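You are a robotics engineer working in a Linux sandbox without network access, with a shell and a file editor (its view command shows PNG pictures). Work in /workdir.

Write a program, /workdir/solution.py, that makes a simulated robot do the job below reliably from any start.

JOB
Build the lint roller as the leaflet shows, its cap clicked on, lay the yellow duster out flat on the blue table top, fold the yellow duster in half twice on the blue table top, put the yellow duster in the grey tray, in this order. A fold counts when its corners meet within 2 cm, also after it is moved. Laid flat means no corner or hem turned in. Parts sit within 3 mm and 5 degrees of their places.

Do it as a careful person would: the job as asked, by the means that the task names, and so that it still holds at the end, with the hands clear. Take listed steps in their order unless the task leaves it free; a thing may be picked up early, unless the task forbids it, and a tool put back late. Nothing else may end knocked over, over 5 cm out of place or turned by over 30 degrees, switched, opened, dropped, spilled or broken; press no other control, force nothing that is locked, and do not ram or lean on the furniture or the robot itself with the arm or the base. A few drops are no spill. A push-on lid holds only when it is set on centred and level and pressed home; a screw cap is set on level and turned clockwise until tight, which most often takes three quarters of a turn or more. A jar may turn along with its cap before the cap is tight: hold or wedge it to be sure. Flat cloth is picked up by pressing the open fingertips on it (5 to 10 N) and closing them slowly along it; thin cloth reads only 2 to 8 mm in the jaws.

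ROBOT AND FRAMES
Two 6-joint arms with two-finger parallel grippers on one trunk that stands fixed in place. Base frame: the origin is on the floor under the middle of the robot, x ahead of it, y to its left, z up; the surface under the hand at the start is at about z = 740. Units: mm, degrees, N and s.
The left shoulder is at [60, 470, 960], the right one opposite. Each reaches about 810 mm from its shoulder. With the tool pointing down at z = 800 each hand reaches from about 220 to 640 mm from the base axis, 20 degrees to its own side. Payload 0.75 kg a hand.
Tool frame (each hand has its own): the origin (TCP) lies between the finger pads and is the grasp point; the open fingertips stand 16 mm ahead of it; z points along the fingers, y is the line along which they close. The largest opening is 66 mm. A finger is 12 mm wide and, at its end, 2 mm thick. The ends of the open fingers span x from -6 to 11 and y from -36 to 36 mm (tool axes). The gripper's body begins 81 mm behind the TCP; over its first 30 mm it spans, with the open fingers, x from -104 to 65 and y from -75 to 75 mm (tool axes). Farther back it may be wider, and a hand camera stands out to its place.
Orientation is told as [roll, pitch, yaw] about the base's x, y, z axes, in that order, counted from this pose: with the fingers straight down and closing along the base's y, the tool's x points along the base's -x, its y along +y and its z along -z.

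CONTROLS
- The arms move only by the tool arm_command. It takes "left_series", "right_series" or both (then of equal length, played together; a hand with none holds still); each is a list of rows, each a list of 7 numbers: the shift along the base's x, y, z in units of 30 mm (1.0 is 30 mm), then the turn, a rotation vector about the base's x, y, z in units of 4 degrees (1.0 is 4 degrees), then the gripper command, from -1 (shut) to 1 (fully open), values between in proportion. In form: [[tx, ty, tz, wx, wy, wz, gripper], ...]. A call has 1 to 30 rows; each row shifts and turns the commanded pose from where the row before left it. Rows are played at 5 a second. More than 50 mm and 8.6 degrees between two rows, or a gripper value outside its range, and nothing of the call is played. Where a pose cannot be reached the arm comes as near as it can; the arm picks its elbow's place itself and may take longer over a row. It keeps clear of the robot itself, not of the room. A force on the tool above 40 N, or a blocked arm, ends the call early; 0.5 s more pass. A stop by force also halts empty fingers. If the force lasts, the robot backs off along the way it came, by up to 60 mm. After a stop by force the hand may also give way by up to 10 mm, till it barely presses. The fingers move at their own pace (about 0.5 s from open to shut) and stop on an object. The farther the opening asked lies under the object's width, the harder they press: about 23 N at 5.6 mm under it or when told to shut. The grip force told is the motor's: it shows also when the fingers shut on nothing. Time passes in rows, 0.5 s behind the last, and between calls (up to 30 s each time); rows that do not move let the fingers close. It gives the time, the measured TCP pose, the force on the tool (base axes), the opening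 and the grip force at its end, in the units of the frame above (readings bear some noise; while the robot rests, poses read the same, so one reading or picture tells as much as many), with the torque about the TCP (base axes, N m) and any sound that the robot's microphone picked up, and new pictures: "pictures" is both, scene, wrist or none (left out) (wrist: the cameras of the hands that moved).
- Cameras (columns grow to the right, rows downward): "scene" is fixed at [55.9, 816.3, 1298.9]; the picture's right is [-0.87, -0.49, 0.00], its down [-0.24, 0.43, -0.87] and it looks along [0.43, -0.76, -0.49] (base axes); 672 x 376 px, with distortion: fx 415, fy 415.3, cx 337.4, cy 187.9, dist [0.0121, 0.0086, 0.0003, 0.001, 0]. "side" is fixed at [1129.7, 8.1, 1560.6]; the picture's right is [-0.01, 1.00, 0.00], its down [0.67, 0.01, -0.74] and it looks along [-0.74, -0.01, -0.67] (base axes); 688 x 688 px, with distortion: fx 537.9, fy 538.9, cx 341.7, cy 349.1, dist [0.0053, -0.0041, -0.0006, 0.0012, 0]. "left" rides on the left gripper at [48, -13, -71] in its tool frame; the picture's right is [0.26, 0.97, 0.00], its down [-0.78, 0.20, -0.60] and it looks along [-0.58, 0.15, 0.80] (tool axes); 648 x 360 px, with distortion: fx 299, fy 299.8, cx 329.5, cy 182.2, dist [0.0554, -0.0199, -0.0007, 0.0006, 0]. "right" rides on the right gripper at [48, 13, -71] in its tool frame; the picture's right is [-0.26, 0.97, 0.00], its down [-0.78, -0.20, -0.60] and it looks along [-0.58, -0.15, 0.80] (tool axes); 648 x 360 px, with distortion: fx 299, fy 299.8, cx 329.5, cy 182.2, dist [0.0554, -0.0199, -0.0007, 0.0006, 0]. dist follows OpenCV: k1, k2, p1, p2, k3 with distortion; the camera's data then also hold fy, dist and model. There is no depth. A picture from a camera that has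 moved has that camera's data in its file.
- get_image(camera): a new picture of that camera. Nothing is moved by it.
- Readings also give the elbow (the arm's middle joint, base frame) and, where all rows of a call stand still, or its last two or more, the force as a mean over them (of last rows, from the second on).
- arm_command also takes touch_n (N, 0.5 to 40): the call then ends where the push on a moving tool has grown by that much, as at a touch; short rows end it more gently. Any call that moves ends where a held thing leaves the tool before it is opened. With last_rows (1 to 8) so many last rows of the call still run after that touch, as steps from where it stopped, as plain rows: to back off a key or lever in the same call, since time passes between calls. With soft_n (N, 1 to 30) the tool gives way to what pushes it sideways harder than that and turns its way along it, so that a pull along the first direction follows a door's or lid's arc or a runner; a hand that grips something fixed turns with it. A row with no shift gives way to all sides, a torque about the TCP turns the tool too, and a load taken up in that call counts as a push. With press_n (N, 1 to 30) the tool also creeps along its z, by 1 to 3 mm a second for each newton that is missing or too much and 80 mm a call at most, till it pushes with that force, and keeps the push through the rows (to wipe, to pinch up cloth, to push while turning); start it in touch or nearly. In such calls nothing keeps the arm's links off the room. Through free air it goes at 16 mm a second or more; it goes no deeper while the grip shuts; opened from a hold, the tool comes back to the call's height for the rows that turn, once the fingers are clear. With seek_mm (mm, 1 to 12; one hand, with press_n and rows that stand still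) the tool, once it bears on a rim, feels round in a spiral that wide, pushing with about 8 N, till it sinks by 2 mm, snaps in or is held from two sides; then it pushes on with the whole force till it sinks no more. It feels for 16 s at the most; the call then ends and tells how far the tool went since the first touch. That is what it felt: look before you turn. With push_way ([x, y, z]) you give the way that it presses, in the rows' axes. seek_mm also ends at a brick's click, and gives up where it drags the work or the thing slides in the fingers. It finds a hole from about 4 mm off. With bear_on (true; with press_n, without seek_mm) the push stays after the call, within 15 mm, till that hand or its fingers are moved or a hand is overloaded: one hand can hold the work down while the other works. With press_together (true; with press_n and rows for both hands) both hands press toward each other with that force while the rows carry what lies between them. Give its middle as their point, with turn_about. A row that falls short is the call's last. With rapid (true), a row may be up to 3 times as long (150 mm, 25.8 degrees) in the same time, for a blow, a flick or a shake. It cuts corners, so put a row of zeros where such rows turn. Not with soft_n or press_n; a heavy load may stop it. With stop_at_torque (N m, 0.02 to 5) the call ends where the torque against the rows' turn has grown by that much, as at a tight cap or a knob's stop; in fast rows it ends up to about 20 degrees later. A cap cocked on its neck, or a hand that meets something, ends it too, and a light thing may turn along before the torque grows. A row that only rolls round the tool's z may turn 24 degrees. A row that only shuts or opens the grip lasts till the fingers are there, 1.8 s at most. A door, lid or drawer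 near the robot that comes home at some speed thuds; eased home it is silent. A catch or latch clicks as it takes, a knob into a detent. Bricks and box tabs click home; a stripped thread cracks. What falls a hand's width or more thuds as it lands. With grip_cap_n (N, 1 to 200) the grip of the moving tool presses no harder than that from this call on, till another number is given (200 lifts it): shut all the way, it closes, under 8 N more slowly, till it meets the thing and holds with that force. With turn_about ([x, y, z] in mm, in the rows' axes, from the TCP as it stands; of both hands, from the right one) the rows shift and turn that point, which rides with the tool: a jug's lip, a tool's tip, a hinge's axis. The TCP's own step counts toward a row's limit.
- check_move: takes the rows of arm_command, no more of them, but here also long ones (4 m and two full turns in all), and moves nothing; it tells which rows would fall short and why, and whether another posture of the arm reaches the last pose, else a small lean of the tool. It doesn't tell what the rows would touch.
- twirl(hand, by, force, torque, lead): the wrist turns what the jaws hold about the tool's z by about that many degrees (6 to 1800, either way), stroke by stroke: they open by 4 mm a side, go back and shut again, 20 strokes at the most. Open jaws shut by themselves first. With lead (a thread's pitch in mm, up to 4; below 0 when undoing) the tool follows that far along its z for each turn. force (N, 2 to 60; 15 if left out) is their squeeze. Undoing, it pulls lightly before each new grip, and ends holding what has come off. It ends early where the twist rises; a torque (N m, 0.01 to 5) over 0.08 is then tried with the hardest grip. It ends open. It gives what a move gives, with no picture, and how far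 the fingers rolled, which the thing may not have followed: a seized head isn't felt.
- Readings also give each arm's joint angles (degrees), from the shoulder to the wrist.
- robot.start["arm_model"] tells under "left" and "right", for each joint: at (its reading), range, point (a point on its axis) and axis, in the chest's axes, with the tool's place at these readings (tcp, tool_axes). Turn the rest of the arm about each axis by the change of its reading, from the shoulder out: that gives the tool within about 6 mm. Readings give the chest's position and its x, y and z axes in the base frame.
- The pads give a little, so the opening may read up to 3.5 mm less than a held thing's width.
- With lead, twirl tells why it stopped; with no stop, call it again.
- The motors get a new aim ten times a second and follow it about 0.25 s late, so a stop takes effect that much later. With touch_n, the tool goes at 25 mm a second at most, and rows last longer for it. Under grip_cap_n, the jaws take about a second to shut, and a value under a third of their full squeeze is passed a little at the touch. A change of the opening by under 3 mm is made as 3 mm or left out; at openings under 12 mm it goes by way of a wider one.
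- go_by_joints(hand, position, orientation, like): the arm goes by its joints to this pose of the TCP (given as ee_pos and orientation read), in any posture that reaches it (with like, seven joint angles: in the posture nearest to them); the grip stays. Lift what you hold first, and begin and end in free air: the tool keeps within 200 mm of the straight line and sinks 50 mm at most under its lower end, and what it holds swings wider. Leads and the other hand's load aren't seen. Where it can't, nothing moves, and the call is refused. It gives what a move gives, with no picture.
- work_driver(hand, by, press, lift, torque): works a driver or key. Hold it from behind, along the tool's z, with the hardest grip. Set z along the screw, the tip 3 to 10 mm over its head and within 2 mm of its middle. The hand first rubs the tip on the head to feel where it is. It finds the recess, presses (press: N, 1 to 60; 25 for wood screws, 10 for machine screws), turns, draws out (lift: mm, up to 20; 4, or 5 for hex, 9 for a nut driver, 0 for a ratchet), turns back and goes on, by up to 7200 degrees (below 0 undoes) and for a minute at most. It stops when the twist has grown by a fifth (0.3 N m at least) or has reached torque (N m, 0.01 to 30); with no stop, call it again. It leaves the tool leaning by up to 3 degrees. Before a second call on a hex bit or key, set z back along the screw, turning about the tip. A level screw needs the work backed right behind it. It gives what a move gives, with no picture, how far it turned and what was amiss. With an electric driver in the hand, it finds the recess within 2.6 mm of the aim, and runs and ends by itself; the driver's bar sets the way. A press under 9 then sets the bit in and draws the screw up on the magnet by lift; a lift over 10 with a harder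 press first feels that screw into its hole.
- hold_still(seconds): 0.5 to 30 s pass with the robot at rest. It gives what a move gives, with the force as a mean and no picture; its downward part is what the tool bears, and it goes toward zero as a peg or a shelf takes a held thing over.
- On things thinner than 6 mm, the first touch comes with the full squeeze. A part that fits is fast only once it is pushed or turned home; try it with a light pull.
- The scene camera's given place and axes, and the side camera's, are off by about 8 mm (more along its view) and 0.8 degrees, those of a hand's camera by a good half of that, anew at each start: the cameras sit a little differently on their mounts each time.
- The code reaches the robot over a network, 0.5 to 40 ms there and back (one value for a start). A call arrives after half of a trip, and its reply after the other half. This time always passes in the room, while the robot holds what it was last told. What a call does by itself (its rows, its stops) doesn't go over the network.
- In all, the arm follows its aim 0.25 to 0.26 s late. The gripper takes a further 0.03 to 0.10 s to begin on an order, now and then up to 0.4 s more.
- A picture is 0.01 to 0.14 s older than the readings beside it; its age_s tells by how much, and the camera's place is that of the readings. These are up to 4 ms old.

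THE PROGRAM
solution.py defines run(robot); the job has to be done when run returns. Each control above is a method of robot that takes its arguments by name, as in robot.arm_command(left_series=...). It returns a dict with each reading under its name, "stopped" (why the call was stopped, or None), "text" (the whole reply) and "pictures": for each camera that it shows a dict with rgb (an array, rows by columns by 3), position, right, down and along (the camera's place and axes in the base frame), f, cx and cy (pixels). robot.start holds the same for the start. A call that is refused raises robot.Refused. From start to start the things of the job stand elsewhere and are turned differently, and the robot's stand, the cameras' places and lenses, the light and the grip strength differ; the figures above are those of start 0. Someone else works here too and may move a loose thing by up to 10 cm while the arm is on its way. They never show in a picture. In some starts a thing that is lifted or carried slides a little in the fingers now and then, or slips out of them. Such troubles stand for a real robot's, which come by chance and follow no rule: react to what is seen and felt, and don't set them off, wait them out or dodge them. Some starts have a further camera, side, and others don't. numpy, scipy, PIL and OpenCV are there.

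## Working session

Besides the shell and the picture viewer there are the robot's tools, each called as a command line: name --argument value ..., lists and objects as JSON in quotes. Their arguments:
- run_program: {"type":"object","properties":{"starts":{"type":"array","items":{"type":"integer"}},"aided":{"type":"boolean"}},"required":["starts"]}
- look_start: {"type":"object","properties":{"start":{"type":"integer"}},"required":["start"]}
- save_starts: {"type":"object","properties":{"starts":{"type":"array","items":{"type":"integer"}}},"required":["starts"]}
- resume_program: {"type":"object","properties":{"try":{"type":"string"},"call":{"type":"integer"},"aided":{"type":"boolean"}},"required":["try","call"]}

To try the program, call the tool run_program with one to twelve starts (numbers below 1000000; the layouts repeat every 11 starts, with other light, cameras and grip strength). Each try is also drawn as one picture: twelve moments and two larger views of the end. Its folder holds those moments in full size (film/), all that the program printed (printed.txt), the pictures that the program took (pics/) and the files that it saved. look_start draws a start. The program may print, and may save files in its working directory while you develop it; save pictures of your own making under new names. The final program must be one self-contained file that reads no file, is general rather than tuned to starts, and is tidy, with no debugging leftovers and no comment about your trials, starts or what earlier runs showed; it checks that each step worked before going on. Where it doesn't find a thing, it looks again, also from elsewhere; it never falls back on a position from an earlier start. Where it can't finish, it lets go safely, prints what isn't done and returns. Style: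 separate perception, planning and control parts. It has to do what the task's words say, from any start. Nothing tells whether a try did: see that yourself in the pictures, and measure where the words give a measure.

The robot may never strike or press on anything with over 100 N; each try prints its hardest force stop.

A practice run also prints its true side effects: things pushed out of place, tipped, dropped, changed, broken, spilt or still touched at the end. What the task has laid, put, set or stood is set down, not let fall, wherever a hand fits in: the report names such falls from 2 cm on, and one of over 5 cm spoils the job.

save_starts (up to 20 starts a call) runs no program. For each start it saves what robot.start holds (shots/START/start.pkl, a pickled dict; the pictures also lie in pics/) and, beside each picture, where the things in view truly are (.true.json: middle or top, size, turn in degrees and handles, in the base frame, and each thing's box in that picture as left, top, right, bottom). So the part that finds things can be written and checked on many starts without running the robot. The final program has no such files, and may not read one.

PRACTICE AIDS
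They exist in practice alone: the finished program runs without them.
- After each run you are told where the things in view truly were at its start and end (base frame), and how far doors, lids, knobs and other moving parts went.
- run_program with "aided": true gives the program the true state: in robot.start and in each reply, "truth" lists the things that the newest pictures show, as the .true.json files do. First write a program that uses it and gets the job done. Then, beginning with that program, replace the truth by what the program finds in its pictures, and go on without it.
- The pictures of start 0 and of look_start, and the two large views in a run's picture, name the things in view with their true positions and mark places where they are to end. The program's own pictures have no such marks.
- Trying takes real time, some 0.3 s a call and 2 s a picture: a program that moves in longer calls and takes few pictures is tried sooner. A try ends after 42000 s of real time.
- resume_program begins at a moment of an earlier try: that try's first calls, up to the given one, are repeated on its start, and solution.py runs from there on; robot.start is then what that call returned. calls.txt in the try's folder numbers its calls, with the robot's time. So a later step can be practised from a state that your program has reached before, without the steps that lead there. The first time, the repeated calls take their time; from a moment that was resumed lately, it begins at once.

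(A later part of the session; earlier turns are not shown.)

```bash
cd /workdir; cat src/j_folding*
```

```text
# ======================================================================================
# The job: folding the duster and putting it away
# ======================================================================================

# The way on which a carried edge comes down: how far short of its place, and how high.
# A single layer hangs limp, and on a steeper way it would loop ahead under the fingers.
LANDINGS = {1: [(-126, 124), (-89, 104), (-46, 64), (-20, 36), (0, SWEEP_HEIGHT)],
            2: [(-105, 124), (-69, 104), (-33, 64), (-15, 36), (0, SWEEP_HEIGHT)]}
# The lengths that such a loop may seem to have.
LOOPS = {1: np.arange(-12, 41, 0.5), 2: np.arange(-19, 19.1, 0.5)}
# The outer one of the carried layers is to end this far short of the far edge, since the inner one ends ahead of it.
LAGS = {1: 0, 2: 2}
# How far the other layers may seem to jut out from under the top layer's corner.
MOST_JUT = 18
# With less time than this left, a fold that is not quite even is kept rather than begun anew.
TIME_FOR_DUSTER = 4500


def look_at_rectangle(rig, centre, size, z=CLOTH_Z):
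    """The silhouette of the duster, which has to lie near a place as a rectangle of a given length and width."""
    aheads = (-130, 0, 130) if size[0] > 200 else (-70, 70)
    cloth = look_over(rig, "right", [centre + [ahead, 0] for ahead in aheads], 15, z)
    errors = np.sort(sides_of(cloth.corners()))[::-1] - np.repeat(size, 2)
    gaps(rig,f'RECT {size} sides {sides_of(cloth.corners())}') #D
    if errors.max() > 25 or errors.min() < -18:
        raise Setback(f"the duster doesn't lie as a rectangle of {size[0]:.0f} by {size[1]:.0f} mm")
    return cloth


def layers_meet(rig, cloth, way, layers):
    """Whether all layers meet at that corner of the folded duster which lies farthest along a way."""
    top, (corner, ways) = find_top_layer(cloth, way), corner_of(cloth.corners(), way)
    faults = [0]
    for view in gaze(rig, "right", [corner + 28 * sum(ways) + [-22, 7]], 230, 15):
        seen = find_corner(view, corner, ways, cloth.z)
        faults.append(unevenness(view, corner if seen is None else seen, ways, MOST_JUT, cloth.z))
    note('=CHECK',layers,round(1000*max(faults)),'juts',top.juts,'whole',round(top.whole,2),top.corner); gaps(rig,'check') #D
    notch = norm(cloth.rim - corner).min()
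    return top.whole > 0.87 and norm(top.juts) < MOST_JUT and max(faults) < 0.025 and notch < 4 + 2 * layers


def peel(rig, top, floor):
    """Pinch the hem of the folded duster's top layer alone: the outer fingertip skims in above the others, lower each time."""
    inward, along = top.ways
    hem, azimuth = top.corner + 115 * along, closing_along(inward, 40)
    # Drawn back a little, the hem is clear of the tray's wall.
    slide(rig, [stop(*hem + depth * inward, floor + 4, azimuth) for depth in (85, 120)])
    for angle in (13, 7, 1):
        pose = tips_at(at_height(hem + 37 * inward, floor + 12), heeled(-inward, angle) @ tool_axes(azimuth, 0))
        if pinch(rig, "right", pose):
            note('=PEEL',angle,rig.width('right')); rig.look('right') #D
            return


def check_layers(rig, cloth, ways, layers, floor=TABLE_Z):
    """Look closely at the corners that lie along some ways; unless the layers meet there, begin to unfold the duster."""
    if not all(layers_meet(rig, cloth, way, layers) for way in ways) and rig.time_left() > TIME_FOR_DUSTER:
        peel(rig, find_top_layer(cloth, ways[-1]), floor)
        raise Unfolding(f"the corners of the duster's {layers} layers don't meet")


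def see_far_edge(rig, ends):
    """Where the cameras show the ends of the edge that lies ahead of the hands, given roughly; or None."""
    way, across = toward(line_through(ends).angle - 90), toward(line_through(ends).angle)
    seen = {hand: find_corner(rig.look(hand), ends[hand], (-way, -side * across)) for hand, side in SIDES.items()}
    note('  far corner',*ends.values(),'->',*seen.values()) #D
    shifts = [seen[hand] - ends[hand] for hand in HANDS if seen[hand] is not None]
    return {hand: ends[hand] + shifts[0] if seen[hand] is None else seen[hand] for hand in HANDS} if shifts else None


def land(rig, ends, flaps, margins, span, steps):
    """Bring the carried edge down toward the far edge, whose ends are roughly known. Returns them as seen."""
    seen = None
    for step in steps + steps[-1:]:
        if rig.tips("left")[2] > TABLE_Z + 85:
            seen = see_far_edge(rig, seen or ends) or seen
        elif seen is None:
            raise Setback("the duster's far edge doesn't show")
        goal = landing_line(seen or ends, flaps, margins, span)
        rig.lead(goal.stops(toward(goal.angle - 90), [step]), 8, rest=0)
    duster(rig,tag=f'landed {rig.tips("left")} {rig.tips("right")} {goal.end("left")} {goal.end("right")}') #D
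    check_hold(rig)
    return seen


def see_landing(rig, hand, edge, flap, layers):
    """How much cloth loops under a hand's landed flap, by the red lines behind it, and how far the far edge has moved on."""
    view, way, inward = rig.look(hand), toward(edge.angle - 90), -SIDES[hand] * toward(edge.angle)
    # Outside the fingers, the lower layer's lines may show.
    red = find_line(view, rig.tips(hand)[:2] + 7 * (layers == 1) * inward, -way, LINE_SPACING - flap - LOOPS[layers],
                    CLOTH_Z + 4 * layers)
    corner = find_corner(view, edge.end(hand), (-way, inward)) if layers == 1 else None
    return None if red is None else LINE_SPACING - flap - red, 0 if corner is None else (corner - edge.end(hand)) @ way


def lay_on(rig, ends, flaps, margins, span, layers):
    """Land the carried edge until the hands' cameras show that it will meet the far edge. Returns that edge."""
    loops = dict.fromkeys(HANDS, 1.5)
    lengths = {hand: flaps[hand] + loops[hand] + LAGS[layers] for hand in HANDS}
    for tolerance in (5.5, 6.5, 8 * layers ** 2, 11 * layers ** 2):
        ends = land(rig, ends, lengths, margins, span, LANDINGS[layers])
        edge, way = line_through(ends), toward(line_through(ends).angle - 90)
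        for hand in HANDS:
            loop, moved = see_landing(rig, hand, edge, flaps[hand], layers)
            loops[hand] = loops[hand] if loop is None else loop
            # The far edge counts half as it was seen from above, and half as it is seen now.
            lengths[hand] = flaps[hand] + loops[hand] + LAGS[layers] - moved / 2
            note('  =LOOP',hand,loop,LAST[0],'flap',round(flaps[hand],1),'moved',round(moved,1),'miss',round(lengths[hand]-(ends[hand]-rig.tips(hand)[:2])@way,1)) #D
        if all(abs((ends[hand] - rig.tips(hand)[:2]) @ way - lengths[hand]) < tolerance for hand in HANDS):
            if layers == 1 and max(loops.values()) > 9:
                # The loops are drawn straight.
                rig.lead({hand: [Pose(at_height(rig.tips(hand)[:2] + max(loops[hand] - 5, 0) * way, TABLE_Z + SWEEP_HEIGHT),
                                      rig.pose(hand).R)] for hand in HANDS}, 5, rest=0)
            return edge
        rig.lead(line_between(rig).stops(way, LANDINGS[layers][::-1]), 10)
    raise (Unfolding if layers == 1 else Setback)("the duster's edges don't meet")


def fold(rig, centre, layers):
    """Carry the near edge of the duster over onto its far edge. Returns the middle of the folded duster."""
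    corners = look_at_rectangle(rig, centre, (CLOTH_SIZE, CLOTH_SIZE / layers)).corners()
    line, flaps, margins = take_edge(rig, end_of(corners, -side_along(corners, toward(0))), layers)
    # The duster is first drawn toward the robot, which brings its far edge within easy reach.
    way = toward(line.angle - 90)
    height, _ = plan_draw_back(rig.scene, rig.arms, line, way)
    back, far = ((x - line.centre[0]) / way[0] for x in (DRAW_BACK, FAR_EDGES[height]))
    rig.lead(line.stops(way, [(0, 45), (-15, 110), (back, height), (far - 205, 122)]), 12)
    check_hold(rig)
    line = line._replace(span=min(line.span, line_between(rig).span + 1))
    ends = {hand: line.end(hand) + (far - 10) * way + side * margins[hand] * toward(line.angle) for hand, side in SIDES.items()}
    checkpoint(rig,f'upright{layers}'); note(line,flaps,margins,ends,height); duster(rig,tag='upright') #D
    edge = lay_on(rig, ends, {hand: flaps[hand] or FLAPS[layers] for hand in HANDS}, margins, line.span, layers)
    way = toward(edge.angle - 90)
    sweep_off(rig, HANDS, way, 46, 20)
    gaps(rig,'=SWEPT') #D
    for inset, end in ((22, 8), (11, -8)):
        stops = edge._replace(span=edge.span - 2 * inset).stops(way, [(end, 3)])
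        iron(rig, {hand: stops[hand][0] for hand in HANDS}, way)
    park(rig)
    return edge.centre - CLOTH_SIZE / 4 * way


def turn_strip(rig, centre):
    """Slide the once folded duster round on the table until it points away from the robot. Returns its middle."""
    cloth = look_at_rectangle(rig, centre, (CLOTH_SIZE, CLOTH_SIZE / 2), CLOTH_Z + 2)
    check_layers(rig, cloth, [toward(45), toward(-45)], 2)
    corners = cloth.corners()
    plan = plan_turn(rig.scene, rig.arms, Line(corners.mean(0), heading(side_along(corners, toward(90))), CLOTH_SIZE))
    if plan is None:
        raise Setback("there is no room to turn the duster")
    centre, stops = plan
    note('turn to',centre,round(LAST[0])) #D
    poses = {hand: within_reach(rig.arms[hand], *stops[hand][0]) for hand in HANDS}
    for hand in HANDS:
        rig.travel(hand, backed_off(poses[hand], 42), opening=SHUT)
    touch_down(rig, poses)
    rig.lead({hand: stops[hand][1:] for hand in HANDS}, 6, rest=0, **PRESS)
    duster(rig,tag='turned') #D
    unload(rig, HANDS, PRESS)
    bring_to_height(rig, HANDS, 45)
    park(rig, HANDS[::-1])
    return centre


def look_at_packet(rig, centre, floor=TABLE_Z):
    """The silhouette of the twice folded duster."""
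    return look_at_rectangle(rig, centre, (CLOTH_SIZE / 2,) * 2, floor + 7)


def turn_packet(rig, centre, goal, way):
    """Slide the folded duster to a place, and turn it so that its last fold, which faces the robot, faces a given way."""
    cloth = look_at_packet(rig, centre)
    check_layers(rig, cloth, [toward(45)], 4)
    corners = cloth.corners()
    centre, turn = corners.mean(0), wrap(heading(way) - heading(side_along(corners, toward(180))))
    slide(rig, [stop(*centre + share * (goal - centre), TABLE_Z + 5, 20 + (share - 0.5) * turn) for share in np.linspace(0, 1, 5)])


def take_packet(rig, centre, way):
    """Take the folded duster by its last fold, which faces a given way and holds all its layers."""
    for least in (4.6, 4.2, 3.8, 2.0, 2.0):
        corners = look_at_packet(rig, centre).corners()
        inward = unit(side_along(corners, -way))
        pose = stance_at(rig, "right", corners[np.argsort(corners @ inward)[:2]].mean(0), inward, 4, heading(inward) - 90)
        rig.travel("right", pose.shifted(50 * UP), opening=EDGE_OPENINGS[4])
        touch_down(rig, {"right": pose}, 16)
        level(rig, "right")
        rig.look('right',**FIRM_PRESS) #D
        gather(rig, {"right": scooping(rig.pose("right"), inward, 4)}, FIRM_PRESS)
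        rig.look('right'); gaps(rig,f'scooped {rig.width("right")}') #D
        # A thin grip holds only the outer layer, and would draw it off the others.
        if least < rig.width("right") < 20:
            return
        release(rig, ["right"])
    raise Setback("the folded duster can't be picked up")


def look_in_tray(rig):
    """The silhouette of the twice folded duster, which has to lie within the tray."""
    cloth = look_at_packet(rig, rig.scene.tray.p[:2], TRAY_FLOOR)
    note('INTRAY',(cloth.corners()-rig.scene.tray.p[:2]).round().tolist()) #D
    if not rig.scene.in_tray(cloth.rim, -8):
        raise Setback("the duster doesn't lie within the tray")
    return cloth


def square_up(rig, way):
    """Even out the layers at the corner that lies along a way: stroke it flat, and push what juts out against the walls."""
    top = find_top_layer(look_in_tray(rig), way)
    outward = -unit(sum(top.ways))
    note('=TOP',top.corner-rig.scene.tray.p[:2],'juts',top.juts,'whole',top.whole) #D
    if rig.scene.in_tray([top.corner], 16):
        end = stop(*top.corner - 10 * outward, TRAY_FLOOR + 5, closing_along(outward, 0))
        rig.travel("right", tips_at(end.p + at_height(-STROKE * outward, 50), end.R), opening=SHUT)
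        iron(rig, {"right": end}, outward)
    cloth = look_in_tray(rig)
    for most in (10, 14):
        top = find_top_layer(cloth, way)
        note('=TOP',top.corner-rig.scene.tray.p[:2],'juts',top.juts,'whole',top.whole) #D
        if top.juts.max() > most:
            slide(rig, squaring(rig.scene.tray, top))
            cloth = look_in_tray(rig)
    check_layers(rig, cloth, [way], 4, TRAY_FLOOR)


def put_in_tray(rig, centre):
    """Draw the folded duster in over the tray's wall; the less it is bent on its way, the less its layers shift."""
    locate_tray(rig)
    middle, (ahead, left) = rig.scene.tray.p[:2], rig.scene.tray.R[:2, :2].T
    turn_packet(rig, centre, middle + 275 * left, -left)
    take_packet(rig, middle + 275 * left, -left)
    first, last = rig.tips("right")[:2], middle - (CLOTH_SIZE / 4 - FLAPS[4] + 12) * left
    rig.lead({"right": [stop(*place, TABLE_Z + height, heading(ahead)) for place, height in (
        (first - 12 * left, 25), (first - 40 * left, 49), (last + 110 * left, 46), (last + 60 * left, 37), (last, 20))]}, 10)
    check_hold(rig, ["right"])
    gaps(rig,'in') #D
    release(rig, ["right"])
    square_up(rig, unit(left - ahead))


# ======================================================================================
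# The job as a whole
# ======================================================================================

STEPS = ("build the lint roller", "lay the duster out flat", "fold the duster twice", "put the duster in the tray")


def do_job(rig):
    """Does the job, and yields from time to time how many of its steps stand done."""
    survey(rig)
    checkpoint(rig,'survey') #D
    build_roller(rig)
    for _ in range(60):
        yield 1
        try:
            if not holds_cloth(rig, "right"):
                locate_tray(rig)
            centre = Spreading(rig).run()
            checkpoint(rig,'flat'); note(centre) #D
            yield 2
            centre = fold(rig, centre, 1)
            checkpoint(rig,'fold1'); note(centre) #D
            centre = turn_strip(rig, centre)
            checkpoint(rig,'turned'); note(centre) #D
            centre = fold(rig, centre, 2)
            checkpoint(rig,'fold2'); note(centre) #D
            yield 3
            put_in_tray(rig, centre)
            yield 4
            return
        except Setback as setback:
            print(f"Spreading the duster anew: {setback}.")
            if not isinstance(setback, Unfolding):
                clear_hands(rig)
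    raise Failure("the duster keeps going astray")


def run(robot):
    rig, done = Rig(robot), 0
    try:
        for done in do_job(rig):
            continue
    except (Failure, Setback, robot.Refused) as reason:
        print(f"Giving up: {reason}. Not done: {'; '.join(STEPS[done:])}.")
    if rig.held[BUILDER] is not None:
        let_go(rig)
    clear_hands(rig)
```

```bash
cd /workdir; cat build.py mk.sh; cat dev/x_all.py; ls dev/*hook* dev/debug* 2>/dev/null; grep -n "TIME_LIMIT\|time_left\|TIME_FOR" src/*; grep -n "#D" src/* | grep -v "^src/j_" | cut -c1-170
```

```text
import glob,sys
src=''.join(open(f).read() for f in sorted(glob.glob('/workdir/src/[a-z]_*.py')))
open('/workdir/dev/sol.py','w').write(src)
if len(sys.argv)>1:
    if sys.argv[1]=='final': src=''.join(l for l in src.splitlines(True) if not l.rstrip().endswith('#D'))
    extra='' if sys.argv[1]=='final' else open('/workdir/dev/hooks.py').read()+(open(sys.argv[1]).read() if sys.argv[1]!='dev' else '')
    open('/workdir/solution.py','w').write(src+extra)
#!/bin/sh
cd /workdir && cat dev/cl.py "$1" > dev/_x.py && python3 build.py dev/_x.py && python3 -c "compile(open('/workdir/solution.py').read(),'s','exec')" && echo built
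TIME_LIMIT=7200; TIME_FOR_DUSTER=-1e9
def main(rig,spy):
    global survey,build_roller
    errors=0
    while rig.time_left()>0 and errors<4:
        try:
            for done in do_job(rig):
                note('DONE',done); survey=build_roller=lambda rig:None
            gaps(rig,'=FINAL')
            if rig.time_left()<500: break
            ahead,left=rig.scene.tray.R[:2,:2].T
            peel(rig,find_top_layer(look_in_tray(rig),unit(left-ahead)),TRAY_FLOOR)
        except Failure: traceback.print_exc(limit=-2,file=sys.stdout); break
        except Exception: traceback.print_exc(file=sys.stdout); errors+=1; clear_hands(rig)
    clear_hands(rig)
dev/hooks.py
src/f_control.py:8:TIME_LIMIT = 38000
src/f_control.py:28:        self.deadline = time.time() + TIME_LIMIT
src/f_control.py:30:    def time_left(self):
src/i_duster.py:34:    if rig.time_left() < 0:
src/j_folding.py:18:TIME_FOR_DUSTER = 4500
src/j_folding.py:59:    if not all(layers_meet(rig, cloth, way, layers) for way in ways) and rig.time_left() > TIME_FOR_DUSTER:
src/a_geometry.py:244:def radius_of(name): return max(prism[0] for prism in SHAPES[name].prisms) #D
src/b_vision.py:72:    def rays(self, pixels): #D
src/b_vision.py:73:        flat = cv2.undistortPoints(np.asarray(pixels, float).reshape(-1, 1, 2), self.matrix, self.distortion) #D
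src/b_vision.py:74:        return unit(np.column_stack([flat.reshape(-1, 2), np.ones(len(flat))]) @ self.camera.R.T) #D
src/b_vision.py:75:    def on_level(self, pixels, z): #D
src/b_vision.py:76:        rays = self.rays(pixels) #D
src/b_vision.py:77:        return self.camera.p + rays * ((z - self.camera.p[2]) / np.minimum(rays[:, 2], -0.05))[:, None] #D
src/b_vision.py:272:    LAST[:]=step #D
src/b_vision.py:274:LAST=np.zeros(7) #D
src/c_scene.py:33:    note('sight',name,round(best.quality,2),len(best.match.points),best.body.pose.p-known.pose.p) #D
src/d_cloth.py:37:        self.grid=grid #D
src/d_cloth.py:150:    LAST[0]=round(strength.max(),3) #D
src/e_planning.py:541:                LAST[0]=max(best[0],-999) #D
src/f_control.py:103:            note('travel short',hand,self.pose(hand).p,goal.p) #D
src/f_control.py:109:        r=self.play(paths, **options) #D
src/f_control.py:110:        for h in stops: #D
src/f_control.py:111:            if norm(self.tips(h)-stops[h][-1].p)>22: note('SHORT',h,self.tips(h),stops[h][-1].p) #D
src/f_control.py:112:        return r #D
src/g_survey.py:47:            note('tray',tray.p,round(heading(tray.R[:,0]))) #D
src/h_roller.py:19:                old=bodies.get(name) #D
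src/h_roller.py:22:                note('found',name,bodies[name].pose.p,len(pairs),old and old.pose.p) #D
src/h_roller.py:33:        note('grasp',name,round(rating),round(heading(grasp.R[:,2])),rig.arms[BUILDER].joints(grasp)) #D
src/h_roller.py:57:    note('width',rig.width(BUILDER),rig.reply['left_finger_force'],rig.pose(BUILDER).p-grasp.p) #D
src/h_roller.py:78:    note('stand',round(fit.quality,2),len(fit.match.points),LAST[:5]) #D
src/h_roller.py:101:        self.trace=[]; note('placing',round(_),round(self.azimuth)) #D
src/h_roller.py:126:        note('along',round(fit.quality,2),self.part().pose.step_to(fit.body.pose),self.rig.width(BUILDER)) #D
src/h_roller.py:144:                note('  guide',guide.name,round(fit.quality,2),len(fit.match.points),LAST[:5]) #D
src/h_roller.py:148:        note('across',round(fit.quality,2),len(fit.match.points),part.pose.step_to(fit.body.pose)) #D
src/h_roller.py:161:        self.trace.append(self.foot()) #D
src/h_roller.py:215:            self.trace.append(self.foot()) #D
src/h_roller.py:222:            note('lined',*self.trace); self.trace=[] #D
src/h_roller.py:225:            ok=self.descend(self.seat.entry - (6 if self.seat.guide == "handle" else 12), 2, 9); note('ENTER',self.name,ok,*self.trace); self.trace=[]
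src/h_roller.py:251:            note('pushed',clicked,round(self.lag),*self.trace[::2],self.foot()); self.trace=[] #D
src/h_roller.py:269:        note('SEATED',self.name,foot,self.seat.home) #D
src/h_roller.py:326:        checkpoint(rig,name); print({n:(t['centre'],t['tilt']) for n,t in SPY[0].truth.items() if n in ('stand',name)}) #D
src/i_duster.py:24:        if pose is None: note('no gaze',hand,target) #D
src/i_duster.py:41:    show(cloth,'over') #D
src/i_duster.py:53:        note('LOST',[rig.width(h) for h in hands]) #D
src/i_duster.py:85:    log=[] #D
src/i_duster.py:88:        log.append(f'{np.degrees(np.arcsin(rig.pose(hand).R[2,1])):.1f}:{torque*100:.0f}') #D
src/i_duster.py:93:    note('level',hand,' '.join(log)) #D
src/i_duster.py:102:    note('  gathered',[rig.width(h) for h in paths],[rig.tips(h) for h in paths]) #D
src/i_duster.py:118:    a=rig.pose(hand); f=rig.force(hand)[2] #D
src/i_duster.py:120:    note('pinch',hand,pose.to_world(TIPS)[:2],'az',round(wrap(heading(pose.R[:,1])-90)),'lean',round(lean_of(pose)),a.p-pose.p,'F',f,'w',rig.width(han
src/i_duster.py:133:            show(near,'nothing') #D
src/i_duster.py:138:        show(near,'near',[tip]+([] if pose is None else [pose.to_world(TIPS+[0,y,0])[:2] for y in (-23,23)])) #D
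src/i_duster.py:143:    note('take_tip failed',hand) #D
src/i_duster.py:150:    note('  corner',hand,guess,corner) #D
src/i_duster.py:175:        duster(rig,tag='drawn ahead') #D
src/i_duster.py:200:        o0=(np.array(ways) @ (rig.tips(hand)[:2] + EDGE_OPENINGS[layers] / 2 * inward - corner)).round(1); t0=rig.tips(hand) #D
src/i_duster.py:202:        t1=rig.tips(hand) #D
src/i_duster.py:206:        duster(rig,tag=f'=THIN {hand} {rig.width(hand)} {rig.tips(hand)}'); rig.look(hand) #D
src/i_duster.py:210:    tips=rig.tips(hand)[:2]; c=duster(rig,tag=f'shut {rig.tips(hand)}'); note('  =FLAP',hand,o0,'seen',red and round(LINE_SPACING-red),LAST[0],'w',rig
src/i_duster.py:259:    note(f'  ironed {[(rig.tips(h)+at_height(31*way,0),e.p) for h,e in ends.items()]}') #D
src/i_duster.py:260:    for h in ends: rig.robot.get_image(camera=h) #D
src/i_duster.py:263:    gaps(rig,'=IRON') #D
src/i_duster.py:273:    rig.robot.get_image(camera='right'); note('  corner slid',rig.tips('right'),stops[-1].p); gaps(rig,'slid') #D
src/i_duster.py:281:    note('=SMOOTH',corner,plan and (plan[0],plan[1],round(heading(plan[3])))) #D
src/i_duster.py:317:    note('  pulls',round(line_between(rig).span),np.array(pulls[-12:])) #D
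src/i_duster.py:362:        span=tauten(self.rig, 375); duster(self.rig,tag=f'taut {span:.0f}'); return span #D
src/i_duster.py:390:            duster(rig,tag='hang') #D
src/i_duster.py:393:            duster(rig,tag=f'drawn {length}') #D
src/i_duster.py:408:        duster(self.rig,tag='toward') #D
src/i_duster.py:422:        duster(self.rig,tag='away') #D
src/i_duster.py:428:        note('area',round(cloth.area/350**2,2),' hem',*tips.values(),round(line_through(tips).span)) #D
src/i_duster.py:452:        duster(rig,tag='laid') #D
src/i_duster.py:460:        duster(self.rig,tag=f'FLAT? sides {sides_of(corners)} cut {cuts} stray {stray:.1f} area {cloth.area/350**2:.3f}') #D
```

```bash
cd /workdir; cat src/d_cloth.py; cat src/f_control.py
```

```text
# ======================================================================================
# Perception: the duster
# ======================================================================================

CLOTH_SIZE = 350.0
CLOTH_Z = TABLE_Z + 1.5
CLOTH_AREA = (150, -660), (790, 440)
# Red lines divide the duster into six strips each way.
LINE_SPACING = CLOTH_SIZE / 6


class Silhouette:
    """Where the views show the duster over the table; what any of them shows bare is left out."""

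    def __init__(self, views, low, high, pitch, z=CLOTH_Z):
        grid = level_grid(low, high, z, pitch)
        self.views, self.low, self.pitch, self.z = views, grid[0, 0, :2], pitch, z
        cloth, bare = np.zeros((2, *grid.shape[:2]), np.float32)
        for view in views:
            pixels, yellow = view.project(grid), view.colours["yellow"]
            cloth = np.maximum(cloth, view.sample(yellow * view.free, pixels))
            bare = np.maximum(bare, view.sample((1 - yellow) * view.free * np.maximum(
                view.colours["table"], view.colours["lit"]), pixels))
        mask = cv2.morphologyEx(((cloth > 0.5) & (bare < 0.5)).astype(np.uint8), cv2.MORPH_OPEN, np.ones((2, 2)))
        contours = cv2.findContours(mask, cv2.RETR_EXTERNAL, cv2.CHAIN_APPROX_NONE)[0]
        contour = max(contours, key=cv2.contourArea, default=np.zeros((1, 1, 2), np.int32))
        self.mask = cv2.drawContours(np.zeros_like(mask), [contour], 0, 1, -1)
        self.depth = pitch * (cv2.distanceTransform(self.mask, cv2.DIST_L2, 5) - 0.5)
        self.area = pitch ** 2 * cv2.contourArea(contour)
        columns, rows = contour[:, 0].T
        self.rim = grid[rows, columns, :2]
        # Where the rim has no bare table next to it, the duster may go on out of sight.
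        size = 2 * int(np.ceil(5 / pitch)) + 1
        self.sure = cv2.dilate(bare, np.ones((size, size), np.uint8))[rows, columns] > 0.5
        self.grid=grid #D

    def inside(self, points):
        """How far the points lie within the rim."""
        cells = ((points - self.low) / self.pitch).astype(np.float32).reshape(len(points), -1, 2)
        return cv2.remap(self.depth, cells[..., 1], cells[..., 0], cv2.INTER_LINEAR).reshape(points.shape[:-1])

    def centre(self):
        return self.low + self.pitch * np.argwhere(self.mask).mean(0)

    def tip(self, way):
        """The point of the rim that lies farthest along a direction."""
        return self.rim[(self.rim @ way).argmax()]

    def corners(self):
        """The corners, counterclockwise, of the four straight lines that fit the rim best."""
        corners = cv2.boxPoints(cv2.minAreaRect(self.rim.astype(np.float32))).astype(float)
        corners = corners[np.argsort([heading(corner - corners.mean(0)) for corner in corners])]
        for reach in (25, 10, 5):
            lines = []
            for a, b in zip(corners, np.roll(corners, -1, 0)):
                share = (self.rim - a) @ (b - a) / norm(b - a) ** 2
                points = self.rim[self.sure & (distance_to_segment(self.rim, a, b) < reach) & (np.abs(share - 0.5) < 0.46)]
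                points = points if len(points) > 10 else np.array([a, b])
                dx, dy, x, y = cv2.fitLine(points.astype(np.float32), cv2.DIST_HUBER, 1.0, 0.01, 0.01).ravel()
                lines.append([dy, -dx, dx * y - dy * x])
            meets = np.cross(np.roll(lines, 1, 0), lines)
            if np.abs(meets[:, 2]).min() < 0.5:
                break
            corners = meets[:, :2] / meets[:, 2:]
        return corners


def sides_of(corners):
    return norm(np.roll(corners, -1, 0) - corners)


def rim_faults(silhouette, corners):
    """How far each corner is cut off, and how far the rim strays from the sides between the corners."""
    rim = silhouette.rim[silhouette.sure]
    stray = np.min([distance_to_segment(rim, a, b) for a, b in zip(corners, np.roll(corners, -1, 0))], 0)
    return norm(rim - corners[:, None]).min(1), np.percentile(stray, 99)


def side_along(corners, direction):
    """The side of a rectangle, as a vector, that points most nearly in a direction."""
    return max(np.roll(corners, -1, 0) - corners, key=lambda side: unit(side) @ direction)


def corner_of(corners, direction):
    """The corner of a rectangle that lies farthest along a direction, and the ways in which its sides run from it."""
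    corner, after, _, before = np.roll(corners, -(corners @ direction).argmax(), 0)
    return corner, (unit(after - corner), unit(before - corner))


def cloth_pixels(view, place, azimuth, alongs, acrosses, z):
    """The pixels of a grid on the cloth round a place: rows along the azimuth, columns across it."""
    points = place + alongs[:, None, None] * toward(azimuth) + acrosses[:, None] * toward(azimuth + 90)
    return view.project(np.insert(points, 2, z, 2))


def find_edge(view, place, azimuth, z):
    """How far from a place, along the azimuth, the duster begins; None if that doesn't show."""
    alongs = np.arange(-45, 20, 0.5)
    pixels = cloth_pixels(view, place, azimuth, alongs, np.arange(-12.0, 13), z)
    yellow = view.colours["yellow"] * np.maximum(view.free, view.colours["lit"])
    steps = view.sample(yellow - (1 - yellow) * np.maximum(view.free, view.colours["table"]), pixels).mean(1)
    edge = np.cumsum(steps).argmin()
    return alongs[edge] if steps[:edge].sum() < -5 and steps[edge:].sum() > 10 else None


def find_corner(view, guess, ways, z=CLOTH_Z + 2):
    """The duster's corner near a guessed place, from which its sides run two given ways; None if it doesn't show."""
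    def fit(start):
        edges = [find_edge(view, start + 12 * a + 16 * b, heading(a), z) for a, b in (ways, ways[::-1])]
        return None if None in edges else start + sum((12 + edge) * way for edge, way in zip(edges, ways))

    for shift in sorted(product((0, 22, -22), repeat=2), key=norm):
        corner = fit(guess + np.array(shift) @ ways)
        if corner is not None:
            better = fit(corner)
            return corner if better is None else better
    return None


def corner_grid(corner, ways, size, z):
    """A point for each square millimetre of a square whose sides run two given ways from a corner."""
    return np.insert(corner + np.moveaxis(np.mgrid[:size, :size], 0, -1) @ np.array(ways), 2, z, 2)


def unevenness(view, corner, ways, margin, z):
    """How clearly a hem or a pleat shows in the plain square at the duster's corner, more than a margin within its edges."""
    pixels = view.project(corner_grid(corner, ways, 55, z))
    green = np.log(view.sample(view.smooth[..., 1], pixels) + 8)
    ridges = np.abs(cv2.GaussianBlur(green, (0, 0), 3.5) - cv2.GaussianBlur(green, (0, 0), 1))
    ridges *= cv2.erode(view.sample(view.free.astype(np.float32), pixels), np.ones((13, 13)))
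    ridges = np.sort(ridges[margin:41, margin:41], None)
    return ridges[-20:].mean() - 2 * np.median(ridges)


def redness_of(view):
    return np.log((view.smooth[..., 0] + 8) / (view.smooth[..., 1] + 8))


def find_line(view, place, way, alongs, z=CLOTH_Z):
    """At which of some distances from a place a red line crosses a given way on the duster; None if none shows."""
    redness = redness_of(view)
    pixels = [np.hstack([cloth_pixels(view, place, heading(way), alongs + side + more, np.arange(-24.0, 25, 1 + more // 50), z)
                         for more in (0, LINE_SPACING)]) for side in (0, -5, 5)]
    here, *beside = (view.sample(redness, p) for p in pixels)
    weight = np.min([view.sample(view.colours["yellow"] * view.free, p) for p in pixels], 0)
    ridge = (here - 0.25 * np.min(beside, 0) - 0.75 * np.max(beside, 0)) * weight
    strength = np.convolve(ridge.sum(1) / np.maximum(weight.sum(1), 10), np.ones(5) / 5, "same")
    LAST[0]=round(strength.max(),3) #D
    return alongs[strength.argmax()] if strength.max() > 0.02 else None


# A corner of the folded duster's top layer, the ways in which its sides run from it,
# how far the other layers jut out against these ways, and which share of its red lines is in place.
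TopLayer = namedtuple("TopLayer", "corner ways juts whole")


def find_top_layer(cloth, way):
    """The top layer, by its red lines, at that corner of the folded duster which lies farthest along a way."""
    corner, ways = corner_of(cloth.corners(), way)
    grid, reds, weights = corner_grid(corner, ways, 180, cloth.z + 3), [], []
    for view in cloth.views:
        pixels = view.project(grid)
        red = cv2.GaussianBlur(view.sample(redness_of(view), pixels), (0, 0), 1.2)
        reds.append(cv2.morphologyEx(red, cv2.MORPH_TOPHAT, np.ones((15, 15))))
        shown = cv2.erode(view.sample(view.colours["yellow"] * view.free, pixels), np.ones((9, 9))) > 0.5
        weights.append(shown / norm(grid - view.camera.p))
    shown = np.max(weights, 0) > 0
    red = np.choose(np.argmax(weights, 0), reds) * shown
    red, runs = np.maximum(red - np.median(red), 0), np.arange(10, 150)

    def lines(offset, slope):
        return np.round(offset + LINE_SPACING * np.array([[1], [2]]) + slope * runs).astype(int), runs

    fits, strengths = [], []
    for values, known in ((red, shown), (red.T, shown.T)):
        fits.append(max(product(range(-10, 41), np.linspace(-0.14, 0.14, 29)), key=lambda fit: values[lines(*fit)].sum()))
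        strengths.extend(cv2.dilate(values, np.ones((5, 1)))[lines(*fits[-1])][known[lines(*fits[-1])]])
    (a, a_slope), (b, b_slope) = fits
    corner = corner + (a + a_slope * b) * ways[0] + (b + b_slope * a) * ways[1]
    ways = unit(np.array([[1, b_slope], [a_slope, 1]]) @ ways)
    rim = (cloth.rim - corner) @ ways.T
    juts = np.array([-rim[rim[:, 1 - k] < 22, k].min(initial=0) for k in (0, 1)])
    return TopLayer(corner, ways, juts, np.mean(strengths > 0.4 * np.percentile(strengths, 75)) if strengths else 0)


# ======================================================================================
# Control
# ======================================================================================

# The real time, in seconds, that the job may take.
TIME_LIMIT = 38000


class Rig:
    """Moves the hands to true poses and takes their pictures.

    Every move starts from where the tool is read to be, so the joints' lag never adds up.
    """

    # How far the command of each joint must turn back before friction lets the joint follow.
    DEAD_BAND = np.array([0.6, 0.9, 0.9, 0.1, 0.1, 0.1])

    def __init__(self, robot):
        self.robot, self.reply = robot, robot.start
        self.arms = {hand: Arm(hand) for hand in HANDS}
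        self.openings = {hand: OPEN if self.width(hand) > 60 else SHUT for hand in HANDS}
        self.ways = {hand: np.zeros(6) for hand in HANDS}
        self.held = dict.fromkeys(HANDS)
        self.heard = []
        self.scene = Scene()
        self.deadline = time.time() + TIME_LIMIT

    def time_left(self):
        return self.deadline - time.time()

    def pose(self, hand):
        return self.arms[hand].corrected(*self.arms[hand].reading(self.reply))

    def tips(self, hand):
        return self.pose(hand).to_world(TIPS)

    def width(self, hand):
        return self.reply[hand + "_grip_width"]

    def force(self, hand):
        return np.array(self.reply.get(hand + "_mean force", self.reply[hand + "_force"]))

    def torque(self, hand):
        return np.array(self.reply[hand + "_ft_torque"])

    def _rows(self, hand, path, count, opening, gradually):
        arm = self.arms[hand]
        angles = [arm.joints(pose) - arm.offsets for pose in [self.pose(hand)] + list(path)]
        told, first_ways, turning = [arm.pose(angles[0])], self.ways[hand], angles[0]
        for q in angles[1:]:
            moved = np.abs(q - turning) > 0.04
            self.ways[hand] = np.where(moved, np.sign(q - turning), self.ways[hand])
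            turning = np.where(moved, q, turning)
            told.append(arm.pose(q + (self.ways[hand] - first_ways) * self.DEAD_BAND / 2))
        told += told[-1:] * (count - len(path))
        last = self.openings[hand] = self.openings[hand] if opening is None else opening
        first = np.clip(self.width(hand), SHUT, OPEN) if gradually else last
        return np.array([np.r_[(b.p - a.p) / 30, rotvec(b.R @ a.R.T) / 4, width / 33 - 1]
                         for a, b, width in zip(told, told[1:], np.linspace(first, last, count))])

    def play(self, paths, rest=1, opening=None, gradually=False, **options):
        """Lead the hands along their paths, one pose a row. Returns why it was stopped, if it was.

        The fingers go to the opening at once, or gradually over all the rows.
        """
        count = max(map(len, paths.values())) + rest
        rows = {hand: self._rows(hand, path, count, opening, gradually) for hand, path in paths.items()}
        # Rows that are longer than the robot takes are split.
        parts = 1 + int(max(max(norm(r[:, :3]).max() / 1.62, norm(r[:, 3:6]).max() / 2.1) for r in rows.values()))
        rows = {hand: np.repeat(r / np.r_[[parts] * 6, 1], parts, 0).tolist() for hand, r in rows.items()}
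        for first in range(0, count * parts, 30):
            series = {hand + "_series": r[first:first + 30] for hand, r in rows.items()}
            self.reply = self.robot.arm_command(**series, **options)
            self.heard.append(str(self.reply.get("heard", "")))
            if self.reply["stopped"]:
                break
        self.scene.arms = {hand: arm.capsules(self.pose(hand)) for hand, arm in self.arms.items()}
        return self.reply["stopped"]

    def move_all(self, goals, pace=40.0, **options):
        return self.play({hand: straight(self.pose(hand), goal, pace) for hand, goal in goals.items()}, **options)

    def move(self, hand, goal, pace=40.0, **options):
        return self.move_all({hand: goal}, pace, **options)

    def shift(self, hand, by, **options):
        return self.move(hand, self.pose(hand).shifted(by), **options)

    def grip(self, hands, opening, rest=2, **options):
        return self.play(dict.fromkeys(hands, []), rest, opening, **options)

    def travel(self, hand, goal, **options):
        """Go to a pose that may be far off, clear of the things on the table. Returns why it was stopped, if it was."""
        arm, held = self.arms[hand], self.held[hand]
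        points = hand_points(arm, self.width(hand), held)
        for _ in range(3):
            path = plan_route(self.scene, arm, self.pose(hand), goal, points, 28.0 if held else 38.0)
            stopped = self.play({hand: path}, **options)
            if stopped or norm(self.pose(hand).p - goal.p) < 35:
                break
            note('travel short',hand,self.pose(hand).p,goal.p) #D
        return stopped

    def lead(self, stops, pace=25.0, **options):
        """Lead the tips of one or both hands in step through their stops."""
        paths = plan_lead(self.arms, {hand: self.pose(hand) for hand in stops}, stops, pace)
        r=self.play(paths, **options) #D
        for h in stops: #D
            if norm(self.tips(h)-stops[h][-1].p)>22: note('SHORT',h,self.tips(h),stops[h][-1].p) #D
        return r #D
        return self.play(paths, **options)

    def settle(self, hand, goal, within=1.0, tries=8):
        """Take up the joints' friction until the tool is at the goal."""
        for _ in range(tries):
            step = self.pose(hand).step_to(goal)
            if norm(step[:3]) < within and norm(step[3:]) < within:
                return
            self.move(hand, goal, rest=0)

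    def look(self, hand, **options):
        """A picture of the hand's camera, once the arm is at rest."""
        self.play({hand: []}, pictures="wrist", **options)
        return View(self.arms[hand], self.reply["pictures"][hand], self.reply)
```

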